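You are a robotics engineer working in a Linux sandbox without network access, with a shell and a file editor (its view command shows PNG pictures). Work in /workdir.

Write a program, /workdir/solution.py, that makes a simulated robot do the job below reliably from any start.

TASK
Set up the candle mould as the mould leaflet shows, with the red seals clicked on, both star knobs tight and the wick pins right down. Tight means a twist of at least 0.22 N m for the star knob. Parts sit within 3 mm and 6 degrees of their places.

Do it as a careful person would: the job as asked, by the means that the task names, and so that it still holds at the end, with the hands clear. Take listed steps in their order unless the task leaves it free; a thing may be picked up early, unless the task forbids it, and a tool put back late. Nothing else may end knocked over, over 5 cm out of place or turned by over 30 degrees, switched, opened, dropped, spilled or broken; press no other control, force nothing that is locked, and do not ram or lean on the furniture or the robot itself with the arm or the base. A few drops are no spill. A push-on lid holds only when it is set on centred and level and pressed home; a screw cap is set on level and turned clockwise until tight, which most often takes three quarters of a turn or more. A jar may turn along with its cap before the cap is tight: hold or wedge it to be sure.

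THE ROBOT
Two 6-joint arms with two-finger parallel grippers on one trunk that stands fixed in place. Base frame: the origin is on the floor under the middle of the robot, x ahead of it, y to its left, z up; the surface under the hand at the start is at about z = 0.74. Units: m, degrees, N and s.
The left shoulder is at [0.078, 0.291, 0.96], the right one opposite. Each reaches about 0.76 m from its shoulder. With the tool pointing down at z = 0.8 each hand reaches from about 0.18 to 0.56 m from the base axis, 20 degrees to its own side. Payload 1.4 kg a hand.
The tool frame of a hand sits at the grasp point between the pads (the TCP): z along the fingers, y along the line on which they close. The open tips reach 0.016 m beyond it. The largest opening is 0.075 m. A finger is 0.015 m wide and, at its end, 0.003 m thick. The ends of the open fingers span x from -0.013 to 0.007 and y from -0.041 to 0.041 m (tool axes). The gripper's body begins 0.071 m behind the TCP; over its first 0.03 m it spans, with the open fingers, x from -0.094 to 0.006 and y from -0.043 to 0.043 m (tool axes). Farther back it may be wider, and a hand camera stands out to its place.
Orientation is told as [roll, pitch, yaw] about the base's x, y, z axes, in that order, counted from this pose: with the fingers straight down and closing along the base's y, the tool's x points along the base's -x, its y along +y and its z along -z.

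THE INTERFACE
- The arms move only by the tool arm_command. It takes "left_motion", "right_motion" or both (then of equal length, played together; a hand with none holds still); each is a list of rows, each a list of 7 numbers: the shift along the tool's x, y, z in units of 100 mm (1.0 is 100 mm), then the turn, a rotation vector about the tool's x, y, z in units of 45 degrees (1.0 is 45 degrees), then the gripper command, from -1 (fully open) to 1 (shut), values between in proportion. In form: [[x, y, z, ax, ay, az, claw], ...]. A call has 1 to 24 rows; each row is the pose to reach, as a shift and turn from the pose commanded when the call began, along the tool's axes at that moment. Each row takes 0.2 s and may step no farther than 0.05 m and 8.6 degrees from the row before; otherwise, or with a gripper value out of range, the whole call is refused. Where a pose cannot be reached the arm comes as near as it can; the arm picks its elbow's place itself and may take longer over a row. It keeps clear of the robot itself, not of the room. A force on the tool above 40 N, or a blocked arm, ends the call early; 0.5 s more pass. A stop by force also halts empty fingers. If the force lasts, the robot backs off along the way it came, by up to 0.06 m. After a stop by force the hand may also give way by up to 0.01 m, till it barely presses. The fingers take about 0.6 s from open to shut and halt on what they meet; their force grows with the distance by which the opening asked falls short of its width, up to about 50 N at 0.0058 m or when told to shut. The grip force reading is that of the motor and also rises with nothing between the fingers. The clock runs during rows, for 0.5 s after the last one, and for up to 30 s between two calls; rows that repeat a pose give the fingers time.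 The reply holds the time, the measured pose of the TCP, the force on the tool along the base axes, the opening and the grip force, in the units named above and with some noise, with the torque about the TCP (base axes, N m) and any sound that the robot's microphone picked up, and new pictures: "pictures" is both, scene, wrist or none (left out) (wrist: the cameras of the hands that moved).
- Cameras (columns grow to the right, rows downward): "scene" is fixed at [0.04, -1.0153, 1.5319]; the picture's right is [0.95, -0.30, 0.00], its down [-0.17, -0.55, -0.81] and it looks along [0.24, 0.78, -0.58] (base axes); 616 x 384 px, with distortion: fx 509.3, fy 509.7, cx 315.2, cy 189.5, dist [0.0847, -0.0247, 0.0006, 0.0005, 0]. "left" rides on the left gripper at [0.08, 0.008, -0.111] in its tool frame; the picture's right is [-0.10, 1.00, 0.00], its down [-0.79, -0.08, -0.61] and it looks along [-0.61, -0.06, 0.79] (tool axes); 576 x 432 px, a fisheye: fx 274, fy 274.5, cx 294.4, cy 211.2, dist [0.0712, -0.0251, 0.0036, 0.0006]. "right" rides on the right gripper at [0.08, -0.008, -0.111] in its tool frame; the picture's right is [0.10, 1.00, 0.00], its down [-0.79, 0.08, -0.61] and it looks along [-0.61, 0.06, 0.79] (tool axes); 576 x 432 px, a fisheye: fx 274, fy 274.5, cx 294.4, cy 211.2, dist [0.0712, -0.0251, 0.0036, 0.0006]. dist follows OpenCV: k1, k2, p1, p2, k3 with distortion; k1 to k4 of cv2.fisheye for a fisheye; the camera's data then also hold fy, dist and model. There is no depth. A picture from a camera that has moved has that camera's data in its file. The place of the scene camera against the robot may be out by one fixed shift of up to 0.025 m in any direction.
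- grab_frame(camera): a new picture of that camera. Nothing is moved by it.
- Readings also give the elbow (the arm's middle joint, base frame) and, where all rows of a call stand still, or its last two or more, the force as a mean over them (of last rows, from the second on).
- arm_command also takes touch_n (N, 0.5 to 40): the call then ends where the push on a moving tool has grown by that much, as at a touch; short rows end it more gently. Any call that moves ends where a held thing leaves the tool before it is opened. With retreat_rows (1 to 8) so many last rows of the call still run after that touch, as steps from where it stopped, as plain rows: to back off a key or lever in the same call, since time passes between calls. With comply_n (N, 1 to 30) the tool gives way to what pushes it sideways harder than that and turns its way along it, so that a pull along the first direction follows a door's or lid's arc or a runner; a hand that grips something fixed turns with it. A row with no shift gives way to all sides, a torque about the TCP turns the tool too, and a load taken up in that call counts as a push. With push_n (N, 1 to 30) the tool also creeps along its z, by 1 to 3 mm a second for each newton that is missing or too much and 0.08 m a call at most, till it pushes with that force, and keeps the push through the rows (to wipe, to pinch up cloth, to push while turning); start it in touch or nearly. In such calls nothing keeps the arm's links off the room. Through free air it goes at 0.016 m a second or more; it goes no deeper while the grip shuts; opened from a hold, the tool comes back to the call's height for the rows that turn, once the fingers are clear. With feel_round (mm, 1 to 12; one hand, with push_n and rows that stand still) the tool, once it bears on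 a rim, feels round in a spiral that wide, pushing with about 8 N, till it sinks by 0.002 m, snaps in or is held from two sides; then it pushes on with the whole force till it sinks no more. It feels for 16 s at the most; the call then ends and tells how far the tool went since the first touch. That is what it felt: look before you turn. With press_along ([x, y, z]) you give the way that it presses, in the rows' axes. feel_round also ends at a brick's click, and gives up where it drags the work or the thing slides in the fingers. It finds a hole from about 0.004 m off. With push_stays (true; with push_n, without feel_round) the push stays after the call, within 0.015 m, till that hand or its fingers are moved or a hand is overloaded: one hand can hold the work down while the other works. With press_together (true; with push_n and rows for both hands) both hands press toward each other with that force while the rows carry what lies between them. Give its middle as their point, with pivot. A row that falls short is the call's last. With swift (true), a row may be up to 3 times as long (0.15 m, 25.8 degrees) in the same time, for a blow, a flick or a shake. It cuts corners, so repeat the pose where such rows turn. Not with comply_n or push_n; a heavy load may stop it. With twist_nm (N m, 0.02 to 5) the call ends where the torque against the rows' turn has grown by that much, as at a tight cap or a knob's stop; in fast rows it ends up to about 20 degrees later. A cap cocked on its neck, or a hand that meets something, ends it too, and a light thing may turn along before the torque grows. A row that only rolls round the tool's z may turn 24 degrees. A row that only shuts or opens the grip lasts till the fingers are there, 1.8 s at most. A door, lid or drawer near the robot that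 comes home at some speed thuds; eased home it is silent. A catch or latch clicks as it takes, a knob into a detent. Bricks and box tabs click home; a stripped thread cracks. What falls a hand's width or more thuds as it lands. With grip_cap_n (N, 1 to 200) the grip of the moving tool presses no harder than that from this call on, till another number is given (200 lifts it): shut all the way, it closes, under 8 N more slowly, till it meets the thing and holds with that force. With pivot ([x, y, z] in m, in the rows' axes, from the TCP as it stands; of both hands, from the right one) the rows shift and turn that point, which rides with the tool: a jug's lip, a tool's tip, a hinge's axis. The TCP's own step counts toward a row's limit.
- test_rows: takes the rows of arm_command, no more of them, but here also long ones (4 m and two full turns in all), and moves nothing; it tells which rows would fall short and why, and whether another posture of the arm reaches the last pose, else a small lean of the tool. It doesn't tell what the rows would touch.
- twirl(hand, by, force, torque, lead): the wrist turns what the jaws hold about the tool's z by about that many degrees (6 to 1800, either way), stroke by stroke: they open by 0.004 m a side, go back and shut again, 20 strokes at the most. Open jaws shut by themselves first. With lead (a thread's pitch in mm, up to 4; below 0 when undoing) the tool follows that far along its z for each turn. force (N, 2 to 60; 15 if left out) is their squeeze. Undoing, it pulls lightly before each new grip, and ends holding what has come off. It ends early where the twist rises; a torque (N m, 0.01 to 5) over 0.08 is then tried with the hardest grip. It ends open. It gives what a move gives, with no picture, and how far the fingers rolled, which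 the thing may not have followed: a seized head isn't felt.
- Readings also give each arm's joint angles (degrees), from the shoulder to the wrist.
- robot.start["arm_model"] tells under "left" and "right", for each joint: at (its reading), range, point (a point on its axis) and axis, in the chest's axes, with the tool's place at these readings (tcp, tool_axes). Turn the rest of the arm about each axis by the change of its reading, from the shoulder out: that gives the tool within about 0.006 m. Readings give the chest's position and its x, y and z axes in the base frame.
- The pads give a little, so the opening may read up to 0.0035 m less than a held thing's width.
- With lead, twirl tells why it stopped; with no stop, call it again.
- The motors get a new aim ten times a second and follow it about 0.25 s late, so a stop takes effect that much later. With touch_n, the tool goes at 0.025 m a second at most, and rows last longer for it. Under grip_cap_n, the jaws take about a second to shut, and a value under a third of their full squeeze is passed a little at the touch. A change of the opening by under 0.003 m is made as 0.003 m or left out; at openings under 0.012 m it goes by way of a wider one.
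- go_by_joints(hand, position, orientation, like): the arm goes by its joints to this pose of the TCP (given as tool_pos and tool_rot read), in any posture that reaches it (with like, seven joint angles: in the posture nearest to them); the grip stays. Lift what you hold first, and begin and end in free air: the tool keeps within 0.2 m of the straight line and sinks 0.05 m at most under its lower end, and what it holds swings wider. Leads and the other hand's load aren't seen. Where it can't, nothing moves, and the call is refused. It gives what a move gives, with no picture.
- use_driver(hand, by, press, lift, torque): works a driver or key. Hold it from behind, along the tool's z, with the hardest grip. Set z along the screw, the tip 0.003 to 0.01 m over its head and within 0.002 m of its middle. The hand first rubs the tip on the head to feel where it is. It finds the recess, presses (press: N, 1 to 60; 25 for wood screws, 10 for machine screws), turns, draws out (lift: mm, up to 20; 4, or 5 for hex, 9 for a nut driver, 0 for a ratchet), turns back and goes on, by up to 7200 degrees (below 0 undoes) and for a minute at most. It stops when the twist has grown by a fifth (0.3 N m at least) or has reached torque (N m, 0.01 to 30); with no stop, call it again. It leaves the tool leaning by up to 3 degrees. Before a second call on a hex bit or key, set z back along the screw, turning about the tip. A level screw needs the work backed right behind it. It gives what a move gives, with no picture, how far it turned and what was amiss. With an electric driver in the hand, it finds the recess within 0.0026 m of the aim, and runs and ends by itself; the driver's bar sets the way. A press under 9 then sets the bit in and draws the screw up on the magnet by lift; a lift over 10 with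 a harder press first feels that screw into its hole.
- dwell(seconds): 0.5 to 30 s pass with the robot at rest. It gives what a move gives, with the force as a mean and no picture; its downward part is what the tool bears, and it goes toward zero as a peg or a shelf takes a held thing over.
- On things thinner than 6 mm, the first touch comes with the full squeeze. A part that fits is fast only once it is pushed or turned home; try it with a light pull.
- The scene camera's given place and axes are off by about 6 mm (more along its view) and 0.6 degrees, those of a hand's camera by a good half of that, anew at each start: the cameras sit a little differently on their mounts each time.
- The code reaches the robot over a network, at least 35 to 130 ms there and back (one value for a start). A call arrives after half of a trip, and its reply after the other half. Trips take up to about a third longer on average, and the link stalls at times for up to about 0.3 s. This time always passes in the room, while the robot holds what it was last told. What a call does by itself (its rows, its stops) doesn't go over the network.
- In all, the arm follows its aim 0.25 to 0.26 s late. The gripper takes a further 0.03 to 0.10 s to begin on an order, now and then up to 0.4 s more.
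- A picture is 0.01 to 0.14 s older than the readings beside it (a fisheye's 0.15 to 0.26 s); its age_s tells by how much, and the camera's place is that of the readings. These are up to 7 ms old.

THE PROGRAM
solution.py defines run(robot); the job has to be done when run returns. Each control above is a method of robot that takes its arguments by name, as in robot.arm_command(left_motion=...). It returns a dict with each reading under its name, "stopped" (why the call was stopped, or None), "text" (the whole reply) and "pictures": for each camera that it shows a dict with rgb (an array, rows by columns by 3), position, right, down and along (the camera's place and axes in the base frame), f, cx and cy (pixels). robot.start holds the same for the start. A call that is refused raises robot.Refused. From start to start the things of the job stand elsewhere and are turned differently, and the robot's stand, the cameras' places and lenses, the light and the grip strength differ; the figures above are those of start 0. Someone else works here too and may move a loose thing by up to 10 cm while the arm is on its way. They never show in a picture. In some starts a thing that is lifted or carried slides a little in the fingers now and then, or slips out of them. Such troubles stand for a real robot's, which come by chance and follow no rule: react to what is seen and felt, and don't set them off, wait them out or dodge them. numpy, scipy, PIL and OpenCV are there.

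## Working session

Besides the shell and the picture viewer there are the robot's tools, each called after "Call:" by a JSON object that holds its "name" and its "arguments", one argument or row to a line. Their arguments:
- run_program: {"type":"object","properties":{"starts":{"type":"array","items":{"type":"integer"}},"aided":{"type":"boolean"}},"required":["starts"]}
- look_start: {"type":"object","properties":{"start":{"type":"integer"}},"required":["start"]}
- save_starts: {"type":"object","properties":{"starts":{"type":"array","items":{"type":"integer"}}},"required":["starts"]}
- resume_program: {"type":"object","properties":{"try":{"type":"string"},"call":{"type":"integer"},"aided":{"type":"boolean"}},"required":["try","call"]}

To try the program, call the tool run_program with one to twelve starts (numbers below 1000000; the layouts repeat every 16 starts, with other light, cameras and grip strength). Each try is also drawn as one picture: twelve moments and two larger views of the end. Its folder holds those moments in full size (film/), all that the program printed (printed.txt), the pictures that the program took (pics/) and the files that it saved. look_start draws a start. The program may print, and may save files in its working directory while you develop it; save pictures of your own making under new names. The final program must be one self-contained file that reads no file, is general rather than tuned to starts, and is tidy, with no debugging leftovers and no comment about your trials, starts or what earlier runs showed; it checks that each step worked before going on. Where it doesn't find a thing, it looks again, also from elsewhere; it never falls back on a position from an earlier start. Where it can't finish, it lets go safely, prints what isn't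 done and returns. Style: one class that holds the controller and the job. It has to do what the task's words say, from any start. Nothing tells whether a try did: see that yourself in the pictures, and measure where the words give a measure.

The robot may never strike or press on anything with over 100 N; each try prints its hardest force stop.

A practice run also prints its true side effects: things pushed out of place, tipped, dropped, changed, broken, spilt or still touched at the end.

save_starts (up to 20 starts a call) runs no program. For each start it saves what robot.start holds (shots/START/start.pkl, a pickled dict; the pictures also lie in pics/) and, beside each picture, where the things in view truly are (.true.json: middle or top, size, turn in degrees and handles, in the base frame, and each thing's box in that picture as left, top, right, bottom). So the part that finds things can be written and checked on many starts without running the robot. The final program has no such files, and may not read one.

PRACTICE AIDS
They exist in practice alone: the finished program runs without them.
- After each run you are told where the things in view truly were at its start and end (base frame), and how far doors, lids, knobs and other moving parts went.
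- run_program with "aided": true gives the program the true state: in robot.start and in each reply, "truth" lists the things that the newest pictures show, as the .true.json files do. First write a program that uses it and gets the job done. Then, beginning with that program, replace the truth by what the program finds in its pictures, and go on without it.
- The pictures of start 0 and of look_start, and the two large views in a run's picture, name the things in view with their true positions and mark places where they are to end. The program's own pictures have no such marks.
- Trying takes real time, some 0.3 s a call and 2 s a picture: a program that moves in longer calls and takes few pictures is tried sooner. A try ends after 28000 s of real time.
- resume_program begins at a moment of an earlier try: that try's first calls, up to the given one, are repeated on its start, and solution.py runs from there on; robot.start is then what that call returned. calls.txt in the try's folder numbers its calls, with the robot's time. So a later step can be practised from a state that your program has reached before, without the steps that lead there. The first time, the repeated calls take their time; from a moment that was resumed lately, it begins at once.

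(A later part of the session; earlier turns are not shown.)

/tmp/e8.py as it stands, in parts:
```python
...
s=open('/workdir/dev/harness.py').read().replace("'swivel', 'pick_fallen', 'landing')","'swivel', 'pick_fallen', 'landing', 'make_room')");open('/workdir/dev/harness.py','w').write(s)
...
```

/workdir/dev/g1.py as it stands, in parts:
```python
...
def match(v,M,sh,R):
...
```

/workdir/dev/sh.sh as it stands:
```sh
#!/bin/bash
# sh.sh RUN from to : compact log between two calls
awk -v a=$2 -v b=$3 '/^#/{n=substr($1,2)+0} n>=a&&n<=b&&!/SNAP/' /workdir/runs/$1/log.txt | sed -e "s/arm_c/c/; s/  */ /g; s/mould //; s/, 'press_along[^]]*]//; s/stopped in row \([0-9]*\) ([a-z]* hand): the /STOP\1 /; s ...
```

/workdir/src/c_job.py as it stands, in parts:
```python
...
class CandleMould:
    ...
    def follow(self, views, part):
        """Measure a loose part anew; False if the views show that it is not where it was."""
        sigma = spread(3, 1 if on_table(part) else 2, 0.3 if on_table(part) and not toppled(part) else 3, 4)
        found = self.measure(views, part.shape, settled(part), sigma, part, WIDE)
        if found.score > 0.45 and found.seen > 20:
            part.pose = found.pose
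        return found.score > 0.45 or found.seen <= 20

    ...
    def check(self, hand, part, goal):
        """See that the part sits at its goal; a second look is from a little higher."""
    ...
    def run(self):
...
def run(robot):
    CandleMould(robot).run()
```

```bash
cd /workdir; n=$(grep -n "^>> install wick bar" runs/028_start56/log.txt | head -1 | cut -d: -f1); tail -n +$n runs/028_start56/log.txt | grep -v SNAP | head -150 | sed -e "s/arm_c/c/; s/  */ /g; s/mould //; s/, 'press_along[^]]*]//; s/stopped in row \([0-9]*\) ([a-z]* hand): the /STOP\1 /; s/; the commanded.*//; s/ as much as was asked//" | cut -c1-175 | awk 'NR>14' | head -120
```

```text
#374 849s r c2 {'grip_cap_n': 60} [-136.7 -93.0 18.1] [71 -0 0] F [0 0 0] [0.07 0.01 0.02] w17.0 51N 
#375 851s r c5 [-137.6 -92.9 42.2] [71 -0 0] load[-136.0 -88.6 24.2][-0.0 -0.0 -19.3] F [-0 0 -2] [-0.03 -0.03 0.01] w17.0 52N 
 true wick bar [-116 -31 30] -109.0 0 foot 24
#376 852s r c1P [-137.5 -92.9 42.5] [71 -0 -0] load[-135.9 -88.5 24.4][0.1 -0.1 -19.2] F [0 0 -2] [-0.01 0.02 -0.01] w17.0 51N 
 true wick bar [-116 -31 30] -109.0 0 foot 24
>> fit_load
 fit wick bar v[376] s0.46/113 b0.1 [-136.1 -88.7 24.7][1.8 -0.5 -19.3] d [-0.3 -0.2 0.3] [1.7 -0.6 -0.1]
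 fit wick bar v[376] s0.46/113 b0.1 [-136.1 -88.7 24.7][1.9 -0.5 -19.4] d [-0.2 -0.2 0.2] [1.7 -0.6 -0.1]
 fit wick bar v[376] s0.32/112 b-0.5 [-135.3 -86.2 25.8][16.8 -2.9 -19.3] d [-0.2 -0.1 0.3] [-3.0 1.1 -0.2]
 fit wick bar v[376] s0.47/111 b0.0 [-136.4 -89.7 24.8][5.5 -1.1 -19.6] d [-0.9 -2.5 -0.1] [-4.3 1.4 -0.4]
 fit wick bar v[376] s0.46/113 b0.1 [-136.1 -88.7 24.6][2.0 -0.6 -19.4] d [-0.2 -0.2 0.2] [1.8 -0.8 -0.1]
 fit wick bar v[376] s0.47/109 b0.2 [-136.3 -89.1 25.2][1.4 -0.5 -19.3] d [0.1 0.8 0.9] [10.7 -3.9 -0.0]
 fit wick bar v[376] s0.45/126 b-0.1 [-135.2 -86.0 23.1][-2.5 0.2 -19.0] d [1.6 5.2 -1.3] [16.4 -5.8 0.2]
 fit wick bar v[376] s0.30/116 b-0.3 [-134.7 -85.4 19.2][11.2 -2.1 -19.5] d [0.3 0.6 -0.2] [-8.3 2.9 -0.3]
 fit wick bar v[376] s0.41/119 b-0.5 [-135.6 -87.6 21.7][7.3 -1.3 -19.8] d [-0.2 -0.4 2.9] [-2.5 1.0 -0.6]
 fit wick bar v[376] s0.46/118 b-0.1 [-135.7 -87.4 22.9][3.2 -0.7 -19.4] d [0.2 1.1 4.4] [3.0 -1.1 -0.2]
 fit wick bar v[376] s0.43/134 b-0.7 [-136.1 -88.0 17.9][-2.5 0.4 -19.1] d [0.3 1.9 -0.4] [7.0 -2.4 0.1]
 fit wick bar v[376] s0.26/176 b-0.1 [-137.4 -90.9 17.5][-10.1 1.6 -18.2] d [-0.6 0.3 -0.8] [9.2 -3.0 1.0]
 fit wick bar v[376] s0.24/118 b0.3 [-134.5 -83.0 16.0][15.5 -2.7 -19.8] d [0.5 3.0 2.6] [-4.2 1.6 -0.7]
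 fit wick bar v[376] s0.35/119 b-0.6 [-134.9 -85.6 18.8][9.5 -1.7 -19.7] d [0.6 1.7 5.9] [-0.4 0.2 -0.5]
 fit wick bar v[376] s0.41/129 b-0.9 [-136.1 -87.6 14.9][-0.5 0.2 -19.2] d [-0.2 0.9 2.4] [-0.5 0.4 0.0]
 fit wick bar v[376] s0.38/162 b-1.2 [-136.3 -88.0 13.2][-3.2 0.6 -19.1] d [0.1 1.8 1.0] [6.3 -2.0 0.1]
 fit wick bar v[376] s0.25/177 b-0.3 [-137.7 -90.7 14.1][-12.8 2.2 -17.9] d [-0.8 0.5 1.7] [6.7 -2.0 1.2]
 fit wick bar v[376] s0.18/128 b-0.5 [-134.6 -86.3 9.9][19.7 -3.6 -19.2] d [0.5 -0.2 2.4] [-0.2 -0.1 -0.1]
 fit wick bar v[376] s0.15/125 b-0.4 [-135.9 -87.0 9.0][10.4 -1.7 -19.4] d [-0.4 0.2 2.1] [0.4 0.0 -0.2]
 fit wick bar v[376] s0.38/152 b-1.3 [-135.5 -85.6 10.6][-0.6 0.3 -19.2] d [0.4 2.9 4.1] [-0.6 0.5 0.1]
 fit wick bar v[376] s0.32/172 b-1.5 [-135.7 -86.1 9.5][-3.1 0.7 -19.1] d [0.6 3.7 3.2] [6.5 -2.0 0.1]
 fit wick bar v[376] s0.20/165 b-0.6 [-136.4 -89.9 9.7][-14.1 2.4 -19.7] d [0.4 1.3 3.4] [5.3 -1.9 -0.6]
>> fit_part right
>> bring right
#377 855s r c12 [-1.2 -3.3 165.8] [90 2 0] load[-1.3 0.5 147.9][0.1 -0.1 -0.4] F [0 0 0] [-0.03 0.02 -0.02] w17.0 51N 
 true wick bar [-1 61 152] -90.0 2 foot 143
>> line_up right
#378 856s r c1P [-1.3 -3.3 165.7] [90 2 0] load[-1.4 0.5 147.8][0.1 -0.1 -0.4] F [1 -0 1] [-0.05 0.01 0.01] w17.0 51N 
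 true wick bar [-1 61 152] -90.0 2 foot 143
 fit pouring plate v[378] s0.86/127 b-0.0 [0.7 1.0 94.4][-0.0 0.0 0.2] d [0.7 1.0 -0.1] [-0.0 0.0 0.2]
 fit pouring plate v[378] s0.86/125 b-0.0 [0.7 1.2 94.3][-0.0 0.1 0.2] d [0.7 1.2 -0.2] [-0.0 0.1 0.2]
>> fit_load
 fit wick bar v[378] s0.51/110 b0.2 [-2.1 -0.8 148.1][-0.3 -0.1 -0.5] d [-0.2 -0.5 0.5] [1.4 -0.0 -0.0]
 fit wick bar v[378] s0.51/110 b0.2 [-2.1 -0.8 148.1][-0.2 -0.1 -0.5] d [-0.2 -0.5 0.5] [1.5 -0.0 -0.1]
 fit wick bar v[378] s0.31/108 b-0.3 [-2.1 2.1 151.2][18.5 -0.1 -0.7] d [-0.2 -0.3 2.6] [0.2 0.0 -0.2]
 fit wick bar v[378] s0.51/110 b0.0 [-2.2 -0.7 146.8][4.7 -0.0 -0.6] d [-0.3 -1.8 -1.1] [-3.6 0.1 -0.2]
 fit wick bar v[378] s0.51/110 b0.2 [-2.2 -0.8 148.1][-0.1 -0.1 -0.5] d [-0.2 -0.5 0.5] [1.6 -0.0 -0.0]
 fit wick bar v[378] s0.51/109 b0.2 [-2.2 -0.9 148.2][-0.4 -0.1 -0.5] d [-0.2 0.8 0.7] [11.3 -0.1 0.0]
 fit wick bar v[378] s0.22/159 b-0.3 [-2.8 -4.0 151.0][-20.8 -0.0 -1.3] d [-0.8 -0.9 3.4] [0.9 -0.2 -0.8]
 fit wick bar v[378] s0.37/111 b0.1 [-2.1 2.7 142.1][9.6 -0.1 -0.3] d [-0.1 0.3 -0.4] [-8.7 0.0 0.1]
 fit wick bar v[378] s0.43/112 b-0.3 [-2.4 1.8 143.2][7.5 0.0 -0.1] d [-0.5 0.7 1.3] [-0.8 0.1 0.4]
 fit wick bar v[378] s0.53/115 b-0.0 [-2.3 2.0 144.3][2.4 0.1 -0.4] d [-0.3 2.3 2.7] [4.1 0.2 0.0]
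 fit wick bar v[378] s0.42/160 b-0.4 [-2.3 -1.0 141.2][-6.6 0.0 -0.3] d [-0.4 0.7 -0.3] [5.1 0.1 0.2]
 fit wick bar v[378] s0.31/167 b-0.3 [-2.3 -1.7 137.5][-11.7 0.1 -0.5] d [-0.3 1.4 -4.1] [10.0 0.1 -0.1]
 fit wick bar v[378] s0.34/119 b0.1 [-1.9 5.6 138.2][14.3 -0.2 -0.4] d [-0.0 3.3 1.7] [-4.0 -0.0 0.1]
 fit wick bar v[378] s0.41/114 b0.1 [-1.9 3.9 140.5][10.8 -0.2 -0.3] d [-0.0 2.8 4.6] [2.5 -0.1 0.1]
 fit wick bar v[378] s0.47/139 b-0.9 [-2.4 1.2 135.7][-2.0 0.1 -0.3] d [-0.5 1.5 0.1] [-0.3 0.2 0.1]
 fit wick bar v[378] s0.32/170 b-1.0 [-2.6 -0.7 133.9][-7.9 0.1 -0.3] d [-0.7 1.0 -1.6] [3.8 0.2 0.1]
 fit wick bar v[378] s0.29/156 b-0.1 [-2.5 -3.4 135.9][-16.5 0.2 -0.2] d [-0.5 -0.2 0.3] [5.2 0.2 0.2]
 fit wick bar v[378] s0.30/92 b-0.2 [-1.5 2.0 131.5][16.7 -0.3 -0.2] d [0.4 -0.4 1.0] [-1.6 -0.2 0.3]
 fit wick bar v[378] s0.36/119 b-0.1 [-1.7 1.5 133.1][8.9 -0.1 0.3] d [0.2 0.4 3.1] [0.6 -0.0 0.7]
 fit wick bar v[378] s0.38/140 b-0.7 [-2.2 4.0 131.6][0.8 -0.0 -0.3] d [-0.2 4.3 2.0] [2.5 0.1 0.2]
 fit wick bar v[378] s0.32/171 b-1.1 [-2.6 0.3 132.2][-7.4 0.3 -0.1] d [-0.7 2.0 2.7] [4.3 0.3 0.3]
 fit wick bar v[378] s0.33/137 b-0.3 [-2.3 -3.3 133.3][-18.1 0.1 -0.5] d [-0.4 -0.1 3.7] [3.6 0.1 -0.1]
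 lined [-2.1 -0.8 148.1][-0.2 -0.1 -0.5]
#379 858s r c4 [0.3 -3.3 155.9] [90 2 0] load[0.2 0.3 138.2][-0.2 0.0 -0.1] F [0 0 1] [-0.03 0.04 -0.04] w17.0 51N 
 true wick bar [1 62 142] -90.0 2 foot 132
>> line_up right
#380 859s r c1P [0.3 -3.4 155.9] [90 2 0] load[0.2 0.2 138.2][-0.2 0.0 -0.1] F [-0 -0 -0] [0.00 0.01 0.00] w17.0 51N 
 true wick bar [1 62 142] -90.0 2 foot 132
 fit pouring plate v[380] s0.77/125 b0.1 [1.0 -0.1 95.0][-0.1 0.1 0.2] d [1.0 -0.1 0.5] [-0.1 0.1 0.2]
 fit pouring plate v[380] s0.88/125 b-0.1 [0.9 0.9 94.1][-0.1 0.1 0.2] d [0.9 0.9 -0.4] [-0.1 0.1 0.2]
>> fit_load
 fit wick bar v[380] s0.54/107 b0.3 [-0.0 -0.7 139.6][-0.9 -0.1 -0.2] d [-0.2 -1.3 1.6] [0.6 -0.1 -0.1]
 fit wick bar v[380] s0.53/107 b0.3 [-0.0 -0.6 139.6][-0.9 -0.1 -0.2] d [-0.2 -1.3 1.6] [0.7 -0.1 -0.1]
 fit wick bar v[380] s0.33/103 b-0.3 [0.0 3.4 141.1][19.2 0.0 -0.9] d [-0.1 0.0 2.1] [0.7 0.2 -0.8]
 fit wick bar v[380] s0.54/115 b-0.0 [-0.1 1.4 135.7][6.2 -0.0 -0.4] d [-0.2 -0.7 -2.7] [-2.3 0.0 -0.3]
 fit wick bar v[380] s0.52/107 b0.3 [-0.0 -0.7 139.7][-0.9 -0.2 -0.2] d [-0.1 -1.4 1.7] [0.6 -0.2 -0.1]
 fit wick bar v[380] s0.57/108 b0.4 [-0.0 -0.7 139.7][-1.2 -0.2 -0.1] d [-0.1 0.0 1.8] [10.3 -0.2 -0.0]
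 fit wick bar v[380] s0.56/142 b-0.5 [-0.2 0.4 131.4][-5.5 -0.0 0.0] d [-0.4 2.6 -6.7] [16.0 -0.0 0.1]
 fit wick bar v[380] s0.37/111 b-0.1 [-0.2 3.7 132.6][9.7 -0.0 -0.7] d [-0.3 0.4 -0.4] [-8.8 0.1 -0.6]
 fit wick bar v[380] s0.51/116 b-0.0 [-0.1 1.9 134.9][6.9 0.1 -0.3] d [-0.3 -0.2 2.6] [-1.6 0.1 -0.2]
 fit wick bar v[380] s0.66/116 b0.1 [-0.1 1.8 136.4][1.2 0.1 -0.1] d [-0.3 1.1 4.4] [2.7 0.1 -0.0]
 fit wick bar v[380] s0.53/147 b-0.5 [-0.2 0.6 131.6][-4.9 0.1 0.0] d [-0.4 1.3 -0.3] [6.6 0.1 0.1]
 fit wick bar v[380] s0.36/139 b-0.0 [-0.7 -2.2 129.6][-13.2 -0.1 0.7] d [-0.8 -0.0 -2.5] [8.3 0.1 0.8]
 fit wick bar v[380] s0.38/115 b0.2 [-0.6 5.4 130.3][12.4 0.1 -1.1] d [-0.7 2.0 3.3] [-6.0 0.3 -0.9]
 fit wick bar v[380] s0.38/120 b-0.1 [-0.6 5.6 129.9][11.5 0.2 -1.1] d [-0.7 3.5 3.5] [3.0 0.3 -1.0]
 fit wick bar v[380] s0.57/140 b-0.8 [-0.4 0.7 128.4][-3.2 0.2 -0.0] d [-0.5 0.0 2.4] [-1.7 0.2 0.1]
 fit wick bar v[380] s0.59/147 b-1.0 [-0.4 0.0 127.1][-5.8 0.2 0.0] d [-0.5 0.8 1.2] [5.8 0.2 0.1]
 fit wick bar v[380] s0.38/138 b-0.3 [-0.8 -1.1 127.6][-12.5 0.1 0.7] d [-0.9 1.0 1.6] [9.0 0.2 0.8]
 fit wick bar v[380] s0.17/92 b-0.2 [0.2 3.3 121.8][18.0 -0.0 -0.4] d [0.0 -0.1 0.8] [-0.4 0.0 -0.3]
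 fit wick bar v[380] s0.25/114 b-0.7 [-0.3 1.2 121.9][7.2 0.1 -0.4] d [-0.4 -0.9 1.5] [-1.2 0.1 -0.3]
 fit wick bar v[380] s0.47/146 b-1.2 [-0.5 3.3 123.2][-2.4 0.2 -0.1] d [-0.6 2.6 3.2] [-0.9 0.3 -0.0]
 fit wick bar v[380] s0.32/142 b-1.2 [-0.9 1.6 120.8][-8.2 0.3 0.4] d [-1.0 2.4 0.9] [3.4 0.4 0.4]
 fit wick bar v[380] s0.29/141 b-0.4 [-1.2 -2.0 122.5][-18.4 0.4 1.3] d [-1.4 0.2 2.5] [3.1 0.6 1.2]
#381 861s r c1 [0.8 -3.4 153.0] [90 1 0] load[0.7 -0.5 136.4][-0.4 0.1 0.2] F [1 1 -0] [-0.04 0.01 0.00] w17.0 51N 
 true wick bar [0 64 139] -89.0 1 foot 130
#382 861s r c1P [0.8 -3.4 153.0] [90 1 0] load[0.7 -0.5 136.4][-0.4 0.1 0.1] F [-0 -0 -0] [-0.05 0.04 -0.02] w17.0 51N 
 true wick bar [0 64 139] -89.0 1 foot 130
 fit pouring plate v[382] s0.87/125 b-0.1 [1.5 -0.1 94.3][-0.1 0.0 -0.1] d [1.5 -0.1 -0.2] [-0.1 0.0 -0.1]
 fit pouring plate v[382] s0.87/125 b-0.1 [1.5 -0.1 94.2][-0.1 0.1 -0.1] d [1.5 -0.1 -0.3] [-0.1 0.1 -0.1]
>> fit_load
 fit wick bar v[382] s0.63/116 b0.2 [0.0 1.9 134.6][0.9 0.1 0.1] d [-0.2 -0.1 -0.1] [2.0 -0.1 -0.4]
 fit wick bar v[382] s0.64/116 b0.2 [0.0 1.9 134.5][0.9 0.1 0.1] d [-0.2 -0.1 -0.1] [2.0 -0.1 -0.4]
#383 862s r c1 [0.2 -3.2 153.9] [91 2 0] load[-0.0 0.8 135.6][0.4 0.0 0.2] F [-1 -0 0] [0.00 -0.02 -0.04] w17.0 51N 
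 true wick bar [1 63 140] -89.0 2 foot 130
#384 863s r c1P [0.3 -3.1 153.8] [91 2 0] load[0.1 0.9 135.5][0.4 -0.1 0.2] F [-1 -0 -1] [0.02 0.02 0.01] w17.0 52N 
 true wick bar [1 63 140] -89.0 2 foot 130
 fit pouring plate v[384] s0.87/127 b-0.1 [1.2 -0.1 94.2][-0.0 0.0 -0.0] d [1.2 -0.1 -0.3] [-0.0 0.0 -0.0]
 fit pouring plate v[384] s0.87/127 b-0.1 [1.2 -0.1 94.1][-0.1 0.1 -0.0] d [1.2 -0.1 -0.4] [-0.1 0.1 -0.0]
>> fit_load
 fit wick bar v[384] s0.56/116 b0.1 [0.4 1.5 135.0][0.5 0.0 0.3] d [-0.2 0.5 -0.8] [2.1 -0.0 -0.2]
 fit wick bar v[384] s0.58/118 b0.1 [0.3 1.9 134.5][0.7 0.0 0.2] d [-0.3 0.9 -1.3] [2.3 -0.0 -0.3]
 fit wick bar v[384] s0.28/101 b-0.2 [0.6 3.6 139.0][19.4 0.2 -0.4] d [-0.0 -0.0 2.3] [1.0 0.2 -0.9]
 fit wick bar v[384] s0.52/118 b-0.2 [0.4 1.9 133.3][6.3 -0.1 -0.2] d [-0.2 -0.5 -2.9] [-2.1 -0.1 -0.8]
 fit wick bar v[384] s0.61/118 b-0.0 [0.4 2.0 134.3][1.4 -0.1 0.1] d [-0.2 1.0 -1.5] [3.1 -0.1 -0.4]
 fit wick bar v[384] s0.56/107 b0.4 [0.5 -0.5 137.5][-1.4 -0.1 0.4] d [-0.2 -0.0 1.8] [10.3 -0.0 -0.1]
 fit wick bar v[384] s0.40/135 b0.2 [0.5 -2.1 129.2][-12.4 -0.1 0.2] d [-0.2 -0.3 -6.6] [9.2 -0.0 -0.4]
 fit wick bar v[384] s0.35/106 b0.0 [0.3 2.6 132.2][7.7 0.1 0.3] d [-0.3 -1.1 1.5] [-10.7 -0.0 -0.2]
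 fit wick bar v[384] s0.52/118 b-0.1 [0.4 1.9 133.1][6.3 0.0 -0.2] d [-0.2 -0.5 3.0] [-2.0 -0.0 -0.7]
 fit wick bar v[384] s0.60/118 b-0.0 [0.3 2.2 133.9][1.8 -0.0 0.1] d [-0.3 1.2 4.1] [3.4 -0.0 -0.4]
 fit wick bar v[384] s0.49/135 b-0.5 [0.2 1.1 129.1][-4.7 0.0 0.6] d [-0.4 1.6 -0.5] [6.9 0.1 0.0]
 fit wick bar v[384] s0.38/128 b0.1 [0.5 -1.7 128.3][-12.2 -0.1 0.2] d [-0.2 0.2 -1.5] [9.5 -0.0 -0.4]
 fit wick bar v[384] s0.42/84 b0.2 [0.6 5.9 127.7][12.8 0.0 0.4] d [-0.0 2.2 3.0] [-5.6 -0.1 -0.1]
```

```bash
cd /workdir; grep "part wick bar\|fit wick bar v\[3[67][0-3]\]\|fit wick bar v\[36" runs/028_start56/log.txt | cut -c1-130 | head; dev/sh.sh 028_start56 386 402 | grep -v "fit wick bar\|fit_load" | cut -c1-170 | head -50; grep -A12 "^>> check right wick bar" runs/028_start56/log.txt | cut -c1-150 | grep "fit "; echo; cat > dev/fs.py <<'E'
# scores of follow() in take, and of check(), per shape
import re,glob,collections,numpy as np,sys
S=collections.defaultdict(list)
for f in sorted(glob.glob('/workdir/runs/02[3-9]*/log.txt')+glob.glob('/workdir/runs/0[3-9]*/log.txt')):
    mode=None;best={};run=f.split('/')[3]
    for l in open(f):
        if l.startswith('>>'): mode=l.split()[1] if l.split()[1] in('take','check') else mode if l.split()[1]=='fit_load' else None
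        if l.startswith('#') and 'load[' in l and mode=='take': mode=None
        q=re.match(r'\s+fit (.*) v\[(\d+)\] s([\d.]+)/(\d+)',l)
        if q and mode and int(q[4])>20: k=(mode,q[2]); best.setdefault(k,{});best[k][q[1]]=max(best[k].get(q[1],0),float(q[3]));best[k]['last']=q[1]
    for (m,n),d in best.items(): S[m,d['last']].append((d[d['last']],run[1:3]+'_'+run[9:],n))
for k,v in sorted(S.items()): v.sort();print(k,len(v),np.percentile([x[0] for x in v],[5,10,25,50]).round(2),' '.join(f'{a:.2f}:{b}#{c}' for a,b,c in v[:7]))
E
python3 dev/fs.py
```

```text
   part wick bar [-127.9 -90.9 -0.3][0.2 0.0 -18.5]
   fit wick bar v[368] s1.00/224 b0.1 [-128.0 -90.5 -0.7][-0.1 0.0 -18.3] d [-0.1 0.4 -0.7] [-0.1 0.0 0.2]
   fit wick bar v[370] s0.57/207 b0.2 [-135.1 -88.7 0.2][0.2 -0.1 -19.3] d [-7.1 1.8 0.2] [0.2 -0.1 -1.0]
#386 865s r c1P [0.2 -3.0 154.7] [91 2 0] load[-0.1 2.0 135.2][0.6 0.1 0.3] F [0 -0 -0] [0.01 0.01 0.00] w17.0 51N 
 true wick bar [1 62 140] -89.0 2 foot 131
 fit pouring plate v[386] s0.88/127 b-0.1 [0.8 0.1 94.6][-0.0 0.0 0.1] d [0.8 0.1 0.1] [-0.0 0.0 0.1]
 fit pouring plate v[386] s0.88/127 b-0.1 [0.8 0.1 94.6][-0.1 0.1 0.1] d [0.8 0.1 0.1] [-0.1 0.1 0.1]
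#387 867s r c1 [0.6 -5.7 157.2] [91 3 0] load[0.3 -1.1 137.3][-0.2 -0.1 0.2] F [-0 -0 0] [0.02 -0.03 0.02] w17.0 51N 
 true wick bar [1 59 141] -89.0 3 foot 129
#388 868s r c1P [0.6 -5.6 157.2] [91 3 0] load[0.3 -1.0 137.3][-0.2 -0.1 0.2] F [-1 -1 -1] [0.01 -0.04 -0.01] w17.0 51N 
 true wick bar [1 59 141] -89.0 3 foot 129
 fit pouring plate v[388] s0.83/131 b-0.1 [0.5 1.0 94.4][-0.0 0.0 0.1] d [0.5 1.0 -0.1] [-0.0 0.0 0.1]
 fit pouring plate v[388] s0.85/131 b-0.1 [0.4 1.0 94.4][-0.0 0.1 0.2] d [0.4 1.0 -0.1] [-0.0 0.1 0.2]
 lined [0.7 -2.5 138.5][-1.0 -0.0 0.4]
#389 870s r c7 {'touch_n': 5} [0.2 -6.9 139.7] [90 3 0] load[0.1 -2.9 120.8][-0.9 -0.0 0.0] F [-0 -0 4] [0.28 0.07 0.06] w17.0 51N 
 true wick bar [1 58 135] -90.0 7 foot 117
#390 872s r c6 {'push_n': 7} [0.7 -6.8 131.4] [90 3 0] load[0.5 -2.7 112.5][-0.8 0.0 0.0] F [0 -0 3] [0.23 -0.03 0.02] w17.0 50N 
 true wick bar [1 58 132] -90.0 12 foot 104
>> release right
#391 873s r c2 [0.7 -6.6 130.9] [90 3 0] F [-2 -1 0] [0.03 0.01 0.00] w35.9 0N 
#392 874s r c3 [0.7 -6.5 154.7] [90 3 0] F [-1 0 -1] [-0.02 0.02 0.01] w35.9 0N 
>> check right wick bar
#393 875s r c1P [0.8 -6.6 155.0] [90 3 0] F [-0 -0 -1] [-0.03 -0.02 0.02] w35.9 0N 
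 fit pouring plate v[393] s0.89/184 b-0.2 [0.9 1.0 94.5][0.1 -0.0 0.1] d [0.9 1.0 0.0] [0.1 -0.0 0.1]
 fit pouring plate v[393] s0.88/183 b-0.3 [0.9 1.0 94.5][0.1 -0.0 0.1] d [0.9 1.0 0.0] [0.1 -0.0 0.1]
>> install wick pin
>> plan wick pin
 plan cost 13 right tilt 10 from [125 -170] to [0 -30]
>> take
#394 881s r c20 [118.6 -169.9 172.9] [-6 -10 -0] F [-3 -0 -0] [-0.03 -0.01 0.01] w35.9 0N 
#395 882s r c2 [119.2 -169.7 173.6] [-6 -10 0] F [-3 -1 -1] [-0.02 -0.04 0.05] w31.9 0N 
#396 883s r c1P [119.3 -169.7 173.6] [-6 -10 0] F [-2 -1 -0] [0.00 0.00 0.00] w31.9 0N 
 fit wick pin v[396] s1.00/98 b0.4 [125.9 -169.2 5.6][0.4 -0.1 -5.9] d [1.1 1.4 -0.4] [0.4 -0.1 -0.0]
#397 884s r c1 [120.4 -170.1 163.5] [-6 -10 0] F [-2 -0 -1] [0.00 0.04 -0.02] w31.9 0N 
#398 884s r c1P [120.4 -170.2 163.6] [-6 -10 0] F [-2 1 -0] [-0.02 0.00 0.02] w31.9 0N 
 fit wick pin v[398] s0.95/98 b0.4 [125.8 -169.6 5.5][0.3 -0.1 -5.9] d [0.0 0.3 -0.5] [0.3 -0.1 -0.0]
#399 885s r c1 [121.5 -170.2 163.1] [-6 -10 0] F [-2 0 -1] [0.02 0.01 0.01] w31.9 0N 
#400 887s r c5 {'touch_n': 12} [120.9 -169.2 142.2] [-6 -10 0] F [1 1 1] [0.00 0.00 0.04] w31.9 0N 
#401 888s r c3 [120.9 -169.1 138.3] [-6 -10 0] F [0 0 1] [0.02 0.00 0.02] w31.9 0N 
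#402 889s r c2 {'grip_cap_n': 60} [120.7 -169.8 137.5] [-6 -10 0] F [-1 1 2] [0.00 0.02 -0.01] w12.4 51N 
   fit pouring plate v[393] s0.89/184 b-0.2 [0.9 1.0 94.5][0.1 -0.0 0.1] d [0.9 1.0 0.0] [0.1 -0.0 0.1]
   fit pouring plate v[393] s0.88/183 b-0.3 [0.9 1.0 94.5][0.1 -0.0 0.1] d [0.9 1.0 0.0] [0.1 -0.0 0.1]
   fit wick bar v[393] s0.41/163 b0.4 [0.0 0.3 117.4][3.1 -0.3 0.3] d [0.0 0.3 -2.3] [3.1 -0.3 0.3]

('check', 'pouring plate') 31 [0.88 0.9  0.92 0.94] 0.84:23_20#202 0.87:24_28#225 0.89:24_23#274 0.90:23_22#224 0.90:25_23#235 0.91:24_24#184 0.91:24_36#190
('check', 'seal') 104 [0.15 0.75 0.82 0.86] 0.01:25_23#76 0.01:25_23#78 0.02:24_29#93 0.05:24_29#95 0.10:24_30#95 0.13:24_30#97 0.23:23_19#120
('check', 'star knob') 192 [0.58 0.63 0.7  0.93] 0.34:28_49#407 0.48:23_18#251 0.49:23_20#393 0.49:28_49#409 0.53:23_20#225 0.53:24_24#208 0.54:24_30#407
('check', 'tube') 67 [0.72 0.75 0.79 0.81] 0.68:23_20#132 0.70:24_24#118 0.71:25_34#157 0.71:27_46#242 0.74:26_37#236 0.74:28_50#148 0.75:24_28#190
('check', 'wick bar') 26 [0.81 0.82 0.85 0.87] 0.41:28_56#393 0.81:25_34#425 0.82:23_20#415 0.82:28_49#435 0.83:24_36#401 0.85:23_22#440 0.85:24_30#449
('check', 'wick pin') 50 [0.88 0.92 0.95 0.96] 0.55:28_52#680 0.57:28_52#677 0.85:23_22#573 0.91:23_20#520 0.92:24_23#548 0.92:28_58#570 0.93:24_33#517
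('take', 'pouring plate') 70 [0.9  0.92 0.95 0.97] 0.10:24_28#195 0.11:27_47#316 0.90:23_22#208 0.90:28_51#202 0.91:23_19#213 0.91:23_22#206 0.92:23_19#238
('take', 'seal') 245 [0.75 0.78 0.85 0.93] 0.00:24_25#46 0.00:24_27#47 0.00:26_44#413 0.01:23_17#83 0.01:26_44#175 0.01:26_44#295 0.03:25_34#75
('take', 'star knob') 163 [0.27 0.4  0.82 0.87] 0.10:24_25#477 0.13:24_25#408 0.18:25_23#400 0.20:24_25#800 0.20:25_23#375 0.23:25_23#317 0.24:25_23#362
('take', 'tube') 166 [0.51 0.6  0.68 0.8 ] 0.02:27_45#265 0.04:28_51#133 0.05:23_17#121 0.10:24_24#124 0.15:24_30#153 0.33:27_48#411 0.39:27_46#265
('take', 'wick bar') 54 [0.87 0.95 0.99 1.  ] 0.57:28_56#370 0.80:24_33#424 0.83:28_49#418 0.89:23_18#397 0.90:25_34#408 0.95:24_24#384 0.95:28_59#361
('take', 'wick pin') 112 [0.79 0.87 0.95 0.98] 0.60:24_33#492 0.66:24_33#490 0.66:24_36#428 0.76:27_45#713 0.76:28_52#634 0.77:28_55#529 0.81:24_36#426
```

```bash
cd /workdir; dev/sh.sh 028_start52 495 682 | grep -v "fit_load\|fit wick bar\|fit pouring\|true wick pin \[. 3\|^ true wick pin \[1" | awk '/^#/{if($4~/P$/||$4=="c1"||$4=="c2")next} {print}' | sed 's/\] \[[-0-9 ]*\] load/] load/; s/ F \[\([^]]*\)\] \[[^]]*\]/ F[\1]/' | cut -c1-140 | awk 'NR>20' | head -150
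```

```text
 true wick pin [-7 30 201] -78.0 5 foot 135
 fit wick pin v[502] s0.53/85 b0.1 [10.7 29.8 136.0][-0.4 -6.0 0.6] d [1.7 -0.5 0.7] [-0.9 -0.8 0.2]
 fit wick pin v[502] s0.97/82 b0.2 [6.5 32.9 135.7][1.4 -4.1 0.1] d [-2.5 2.6 0.4] [0.9 1.1 -0.2]
 true wick pin [-6 31 202] -78.0 5 foot 136
 true wick pin [-6 31 202] -78.0 5 foot 136
 fit wick pin v[504] s0.94/82 b0.2 [7.2 33.2 136.5][1.3 -3.8 0.0] d [-3.3 2.5 0.4] [0.8 1.5 -0.2]
 fit wick pin v[504] s0.95/82 b0.2 [7.2 33.2 136.5][1.3 -3.8 0.0] d [-3.3 2.5 0.4] [0.8 1.5 -0.2]
 lined [-0.5 30.3 136.2][-0.0 -0.1 0.0]
#505 1033s r c24 {'touch_n': 5} [-12.1 29.5 194.3] load[-5.3 29.5 66.0][-0.1 0.6 0.2] F[-1 0 0] w12.5 57N 
 true wick pin [-10 29 132] -78.0 6 foot 66
#506 1036s r c16 {'touch_n': 5} [-14.9 28.8 160.0] load[-9.9 28.9 31.5][-0.1 1.4 0.2] F[-0 0 -0] w12.5 57N STOP13 force on the tool changed 
 true wick pin [-14 29 97] -78.0 7 foot 32
#507 1037s r c6 {'touch_n': 5} [-14.9 28.7 159.8] load[-9.9 28.9 31.3][-0.1 1.4 0.2] F[-3 -1 1] w12.5 57N STOP3 force on the tool changed by
 true wick pin [-14 29 97] -78.0 7 foot 32
#508 1042s r c23 [-7.9 30.3 274.4] load[1.6 31.6 146.2][0.5 -0.6 0.0] F[-2 -0 -2] w12.5 57N 
 true wick pin [-5 32 212] -78.0 5 foot 146
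>> line_up right
 true wick pin [-5 31 212] -78.0 5 foot 146
 fit wick pin v[509] s1.00/82 b0.2 [9.3 34.7 146.6][1.9 -4.2 0.1] d [-3.6 2.6 0.4] [0.8 1.6 -0.1]
 fit wick pin v[509] s1.00/82 b0.2 [9.3 34.8 146.6][1.9 -4.2 0.0] d [-3.5 2.6 0.4] [0.8 1.6 -0.2]
 true wick pin [-5 29 211] -78.0 5 foot 146
 true wick pin [-5 29 211] -78.0 5 foot 146
 fit wick pin v[511] s0.86/82 b0.1 [8.9 30.8 146.5][1.2 -4.2 -0.2] d [-2.5 2.5 0.5] [0.8 1.1 -0.2]
 fit wick pin v[511] s0.93/82 b0.2 [7.4 30.9 146.4][1.2 -3.5 -0.2] d [-4.0 2.6 0.4] [0.8 1.8 -0.2]
 true wick pin [-6 30 211] -78.0 5 foot 146
 true wick pin [-6 30 211] -78.0 5 foot 146
 fit wick pin v[513] s0.97/83 b0.1 [7.4 32.0 146.3][1.1 -3.6 -0.0] d [-3.8 2.5 0.5] [0.8 1.7 -0.2]
 fit wick pin v[513] s0.98/82 b0.2 [7.1 32.0 146.3][1.1 -3.5 -0.0] d [-4.1 2.6 0.5] [0.8 1.8 -0.2]
 lined [0.0 29.2 146.0][-0.2 -0.1 -0.0]
#514 1048s r c4 [-10.0 28.7 263.3] load[-2.8 28.1 135.1][-0.4 0.4 -0.1] F[2 1 1] w12.5 56N 
 true wick pin [-8 29 200] -78.0 6 foot 135
>> line_up right
 true wick pin [-8 29 200] -78.0 6 foot 134
 fit wick pin v[515] s0.93/82 b0.2 [4.6 31.3 134.4][1.1 -3.3 -0.0] d [-3.0 2.7 0.4] [0.9 1.4 -0.2]
 fit wick pin v[515] s0.94/82 b0.2 [5.0 31.4 134.4][1.1 -3.5 -0.0] d [-2.6 2.8 0.4] [1.0 1.2 -0.2]
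 true wick pin [-7 30 200] -78.0 5 foot 135
 true wick pin [-7 30 200] -78.0 5 foot 135
 fit wick pin v[517] s0.97/82 b0.2 [6.5 32.0 135.2][1.1 -3.6 -0.0] d [-3.3 2.6 0.4] [0.8 1.5 -0.2]
 fit wick pin v[517] s0.98/82 b0.2 [6.5 32.0 135.2][1.1 -3.7 -0.0] d [-3.2 2.7 0.4] [0.8 1.4 -0.2]
 true wick pin [-5 31 202] -78.0 5 foot 137
 true wick pin [-5 31 202] -78.0 5 foot 137
 fit wick pin v[519] s0.57/84 b0.2 [11.2 33.2 137.2][1.0 -5.0 0.2] d [-0.5 2.0 0.4] [0.5 0.2 -0.1]
 fit wick pin v[519] s0.95/82 b0.2 [8.3 33.8 137.2][1.4 -3.8 0.1] d [-3.3 2.6 0.4] [0.8 1.5 -0.2]
 true wick pin [-6 31 201] -78.0 5 foot 136
 true wick pin [-6 31 201] -78.0 5 foot 136
 fit wick pin v[521] s0.49/84 b0.3 [11.9 29.9 135.9][-0.4 -5.8 0.5] d [1.3 -0.5 0.6] [-0.9 -0.6 0.2]
 fit wick pin v[521] s0.98/82 b0.2 [7.1 33.0 135.7][1.3 -3.6 0.0] d [-3.5 2.6 0.4] [0.8 1.6 -0.2]
 lined [-0.4 30.1 135.4][-0.1 -0.0 0.0]
#522 1060s r c24 {'touch_n': 5} [-11.6 28.9 193.0] load[-5.2 29.3 64.7][0.0 0.8 0.1] F[-1 -1 1] w12.5 57N 
 true wick pin [-10 30 130] -78.0 6 foot 65
#523 1063s r c16 {'touch_n': 5} [-14.8 30.0 163.0] load[-10.5 30.3 34.5][-0.0 1.7 0.4] F[-0 -1 -1] w12.5 57N STOP12 force on the tool change
 true wick pin [-13 30 100] -78.0 7 foot 35
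#524 1064s r c7 {'touch_n': 5} [-15.1 29.6 160.1] load[-10.8 29.9 31.7][-0.0 1.7 0.4] F[1 1 0] w12.5 57N STOP3 force on the tool changed by
 true wick pin [-14 30 97] -78.0 7 foot 32
#525 1070s r c23 [-7.6 31.0 276.3] load[1.6 31.7 148.1][0.2 -0.5 -0.0] F[-1 -0 0] w12.5 57N 
 true wick pin [-4 31 214] -79.0 5 foot 148
>> line_up right
 true wick pin [-4 31 214] -79.0 5 foot 148
 fit wick pin v[526] s0.99/82 b0.2 [9.7 33.6 148.7][1.6 -4.2 -0.2] d [-3.3 2.5 0.4] [0.8 1.5 -0.2]
 fit wick pin v[526] s0.99/82 b0.2 [9.8 33.6 148.7][1.6 -4.2 -0.2] d [-3.2 2.6 0.3] [0.8 1.5 -0.2]
 true wick pin [-6 30 211] -79.0 5 foot 146
 true wick pin [-6 30 211] -79.0 5 foot 146
 fit wick pin v[528] s0.98/82 b0.2 [7.1 32.8 146.3][1.4 -3.7 -0.2] d [-3.7 2.5 0.5] [0.8 1.6 -0.2]
 fit wick pin v[528] s0.99/82 b0.2 [7.0 32.9 146.3][1.4 -3.6 -0.2] d [-3.9 2.5 0.4] [0.8 1.7 -0.2]
 lined [-0.3 30.1 146.0][0.1 -0.1 -0.2]
#529 1074s r c4 [-9.5 29.6 264.3] load[-1.5 29.8 136.1][0.0 0.1 -0.1] F[1 -0 0] w12.5 57N 
 true wick pin [-6 30 201] -79.0 5 foot 136
>> line_up right
 true wick pin [-6 30 201] -79.0 5 foot 136
 fit wick pin v[530] s0.49/83 b0.2 [10.9 29.2 136.2][-0.1 -5.6 0.2] d [1.4 -0.7 0.5] [-0.7 -0.5 0.2]
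 fit wick pin v[530] s0.98/82 b0.1 [6.5 32.6 136.2][1.4 -3.7 -0.2] d [-3.1 2.7 0.5] [0.9 1.4 -0.2]
 true wick pin [-6 30 201] -79.0 5 foot 136
 true wick pin [-6 30 201] -79.0 5 foot 136
 fit wick pin v[532] s0.57/84 b0.2 [12.1 29.6 136.6][-0.2 -6.0 0.3] d [1.7 -0.6 0.6] [-0.9 -0.8 0.2]
 fit wick pin v[532] s0.99/82 b0.2 [7.3 32.8 136.4][1.5 -3.8 -0.2] d [-3.1 2.6 0.4] [0.8 1.4 -0.2]
 lined [-0.6 29.9 136.1][0.1 -0.0 -0.2]
#533 1082s r c24 {'touch_n': 5} [-11.4 28.1 191.6] load[-5.2 28.1 63.2][-0.1 0.9 -0.2] F[0 0 2] w12.5 57N 
 true wick pin [-10 30 129] -79.0 6 foot 64
#534 1085s r c16 {'touch_n': 5} [-14.6 28.5 160.4] load[-10.0 28.1 31.9][-0.3 1.6 -0.0] F[-2 -0 0] w12.5 57N STOP13 force on the tool change
 true wick pin [-14 29 97] -79.0 7 foot 32
#535 1086s r c6 {'touch_n': 5} [-14.6 28.7 160.3] load[-9.6 28.3 31.8][-0.3 1.4 -0.0] F[-2 0 -0] w12.5 57N STOP3 force on the tool changed b
 true wick pin [-14 29 97] -79.0 7 foot 32
#536 1092s r c23 [-8.1 30.0 273.8] load[1.0 30.6 145.5][0.2 -0.4 -0.1] F[-2 -1 -1] w12.5 57N 
 true wick pin [-5 32 211] -79.0 5 foot 146
>> line_up right
 true wick pin [-5 32 211] -79.0 5 foot 146
 fit wick pin v[537] s0.98/83 b0.1 [8.6 34.5 146.0][1.5 -4.2 0.0] d [-3.2 2.6 0.5] [0.8 1.4 -0.2]
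 fit wick pin v[537] s0.99/82 b0.1 [8.8 34.5 146.0][1.6 -4.3 0.0] d [-3.0 2.6 0.4] [0.9 1.3 -0.2]
 true wick pin [-5 32 212] -79.0 5 foot 146
 true wick pin [-5 32 212] -79.0 5 foot 146
 fit wick pin v[539] s1.00/82 b0.1 [8.6 34.4 146.5][1.6 -4.0 0.0] d [-3.6 2.6 0.4] [0.8 1.6 -0.2]
 fit wick pin v[539] s0.98/82 b0.2 [8.8 34.4 146.5][1.6 -4.1 -0.0] d [-3.4 2.6 0.4] [0.8 1.5 -0.2]
 true wick pin [-6 30 211] -79.0 5 foot 146
 true wick pin [-6 30 211] -79.0 5 foot 146
 fit wick pin v[541] s0.64/84 b0.2 [10.1 32.2 146.2][1.1 -4.9 -0.1] d [-0.5 2.1 0.5] [0.5 0.3 -0.1]
 fit wick pin v[541] s1.00/82 b0.2 [7.0 32.7 146.2][1.4 -3.6 -0.2] d [-3.7 2.6 0.5] [0.8 1.6 -0.2]
 lined [-0.5 29.8 146.0][-0.0 -0.0 -0.2]
#542 1098s r c4 [-10.1 29.0 264.1] load[-2.9 28.9 135.8][-0.2 0.4 -0.2] F[1 0 1] w12.5 57N 
 true wick pin [-8 29 201] -79.0 6 foot 136
>> line_up right
 true wick pin [-8 29 201] -79.0 6 foot 136
 fit wick pin v[543] s0.96/82 b0.2 [5.8 31.6 135.8][1.4 -3.8 -0.3] d [-2.1 2.8 0.4] [1.0 1.0 -0.2]
 fit wick pin v[543] s0.94/82 b0.2 [5.7 31.6 135.8][1.4 -3.8 -0.3] d [-2.2 2.8 0.4] [1.0 1.0 -0.2]
 true wick pin [-7 29 201] -79.0 6 foot 136
 true wick pin [-7 29 201] -79.0 6 foot 136
 fit wick pin v[545] s0.50/84 b0.2 [10.9 29.1 136.0][-0.2 -5.6 0.3] d [1.2 0.1 0.6] [-0.6 -0.6 0.2]
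 fit wick pin v[545] s0.91/82 b0.2 [6.7 31.8 135.8][1.3 -3.7 -0.2] d [-3.0 2.8 0.4] [0.9 1.3 -0.2]
 true wick pin [-5 31 200] -79.0 5 foot 135
 true wick pin [-5 31 200] -79.0 5 foot 135
 fit wick pin v[547] s0.52/85 b0.2 [13.2 30.1 135.1][-0.2 -5.9 0.5] d [1.3 -0.6 0.7] [-0.9 -0.6 0.2]
 fit wick pin v[547] s0.97/82 b0.2 [8.9 33.2 134.9][1.5 -4.0 0.0] d [-3.0 2.6 0.4] [0.8 1.3 -0.2]
 true wick pin [-5 30 200] -79.0 5 foot 135
 true wick pin [-5 30 200] -79.0 5 foot 135
 fit wick pin v[549] s0.50/84 b0.2 [12.6 29.8 135.3][-0.2 -5.9 0.6] d [1.2 -0.6 0.6] [-0.9 -0.6 0.2]
 fit wick pin v[549] s0.97/82 b0.2 [8.2 33.0 135.1][1.5 -3.9 0.1] d [-3.3 2.6 0.4] [0.8 1.4 -0.2]
 lined [0.4 30.1 134.8][0.1 -0.1 0.1]
#550 1110s r c24 {'touch_n': 5} [-11.7 29.0 193.2] load[-5.3 29.0 64.9][-0.2 0.8 0.3] F[1 0 1] w12.5 57N 
 true wick pin [-10 29 131] -78.0 6 foot 66
#551 1113s r c16 {'touch_n': 5} [-15.1 28.6 159.8] load[-10.3 28.4 31.4][-0.2 1.5 0.4] F[-0 -0 0] w12.5 57N STOP13 force on the tool changed
 true wick pin [-14 29 97] -78.0 7 foot 32
#552 1114s r c6 {'touch_n': 5} [-14.7 28.2 159.7] load[-9.9 28.0 31.3][-0.2 1.5 0.3] F[-1 1 0] w12.5 57N STOP3 force on the tool changed by
 true wick pin [-14 29 97] -78.0 7 foot 32
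#553 1119s r c23 [-8.6 29.8 273.9] load[0.7 30.2 145.7][0.0 -0.5 0.1] F[-2 0 -0] w12.5 57N 
 true wick pin [-5 31 211] -79.0 5 foot 146
>> line_up right
 true wick pin [-5 31 211] -79.0 5 foot 146
 fit wick pin v[554] s0.76/84 b0.2 [10.4 32.9 146.5][1.3 -5.0 0.1] d [-1.5 2.3 0.4] [0.7 0.7 -0.1]
 fit wick pin v[554] s0.97/82 b0.2 [8.4 33.1 146.5][1.4 -4.2 0.1] d [-3.5 2.5 0.4] [0.8 1.5 -0.2]
 lined [0.8 30.2 146.1][0.0 -0.5 0.1]
#555 1122s r c4 [-10.2 29.9 264.5] load[-2.0 29.9 136.3][-0.1 -0.0 0.1] F[1 0 2] w12.5 57N 
 true wick pin [-7 30 202] -79.0 5 foot 136
>> line_up right
 true wick pin [-7 30 202] -79.0 5 foot 136
 fit wick pin v[556] s0.45/84 b0.2 [10.7 29.2 136.7][-0.4 -5.9 0.6] d [1.5 -0.6 0.6] [-0.9 -0.7 0.2]
 fit wick pin v[556] s0.99/82 b0.2 [5.8 32.4 136.5][1.3 -3.7 0.1] d [-3.3 2.6 0.4] [0.8 1.5 -0.2]
 true wick pin [-7 30 201] -79.0 5 foot 136
 true wick pin [-7 30 201] -79.0 5 foot 136
 fit wick pin v[558] s0.48/82 b0.2 [10.8 29.3 136.4][-0.1 -5.5 0.5] d [1.0 -0.7 0.4] [-0.6 -0.3 0.2]
 fit wick pin v[558] s0.99/82 b0.2 [6.5 32.5 136.4][1.3 -3.8 0.1] d [-3.2 2.6 0.4] [0.8 1.4 -0.2]
 true wick pin [-6 30 201] -79.0 5 foot 135
 true wick pin [-6 30 201] -79.0 5 foot 135
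 fit wick pin v[560] s0.48/85 b0.2 [12.1 30.2 135.8][-0.2 -5.8 0.5] d [1.4 -0.1 0.6] [-0.7 -0.7 0.2]
 fit wick pin v[560] s0.99/82 b0.2 [7.1 32.8 135.6][1.3 -3.6 0.1] d [-3.5 2.5 0.4] [0.8 1.5 -0.2]
 lined [-0.4 29.9 135.4][-0.1 -0.0 0.1]
#561 1132s r c24 {'touch_n': 5} [-11.7 29.4 192.5] load[-5.4 29.1 64.2][-0.3 0.8 0.2] F[-2 0 2] w12.5 57N 
 true wick pin [-10 30 130] -79.0 6 foot 64
#562 1135s r c16 {'touch_n': 5} [-15.1 28.8 160.1] load[-10.4 28.4 31.7][-0.3 1.5 0.2] F[-2 1 -0] w12.5 57N STOP13 force on the tool changed
 true wick pin [-14 29 97] -79.0 7 foot 32
#563 1136s r c6 {'touch_n': 5} [-15.0 28.8 160.0] load[-10.1 28.4 31.6][-0.3 1.4 0.2] F[-2 1 1] w12.5 57N STOP3 force on the tool changed by
 true wick pin [-14 29 97] -79.0 7 foot 32
```

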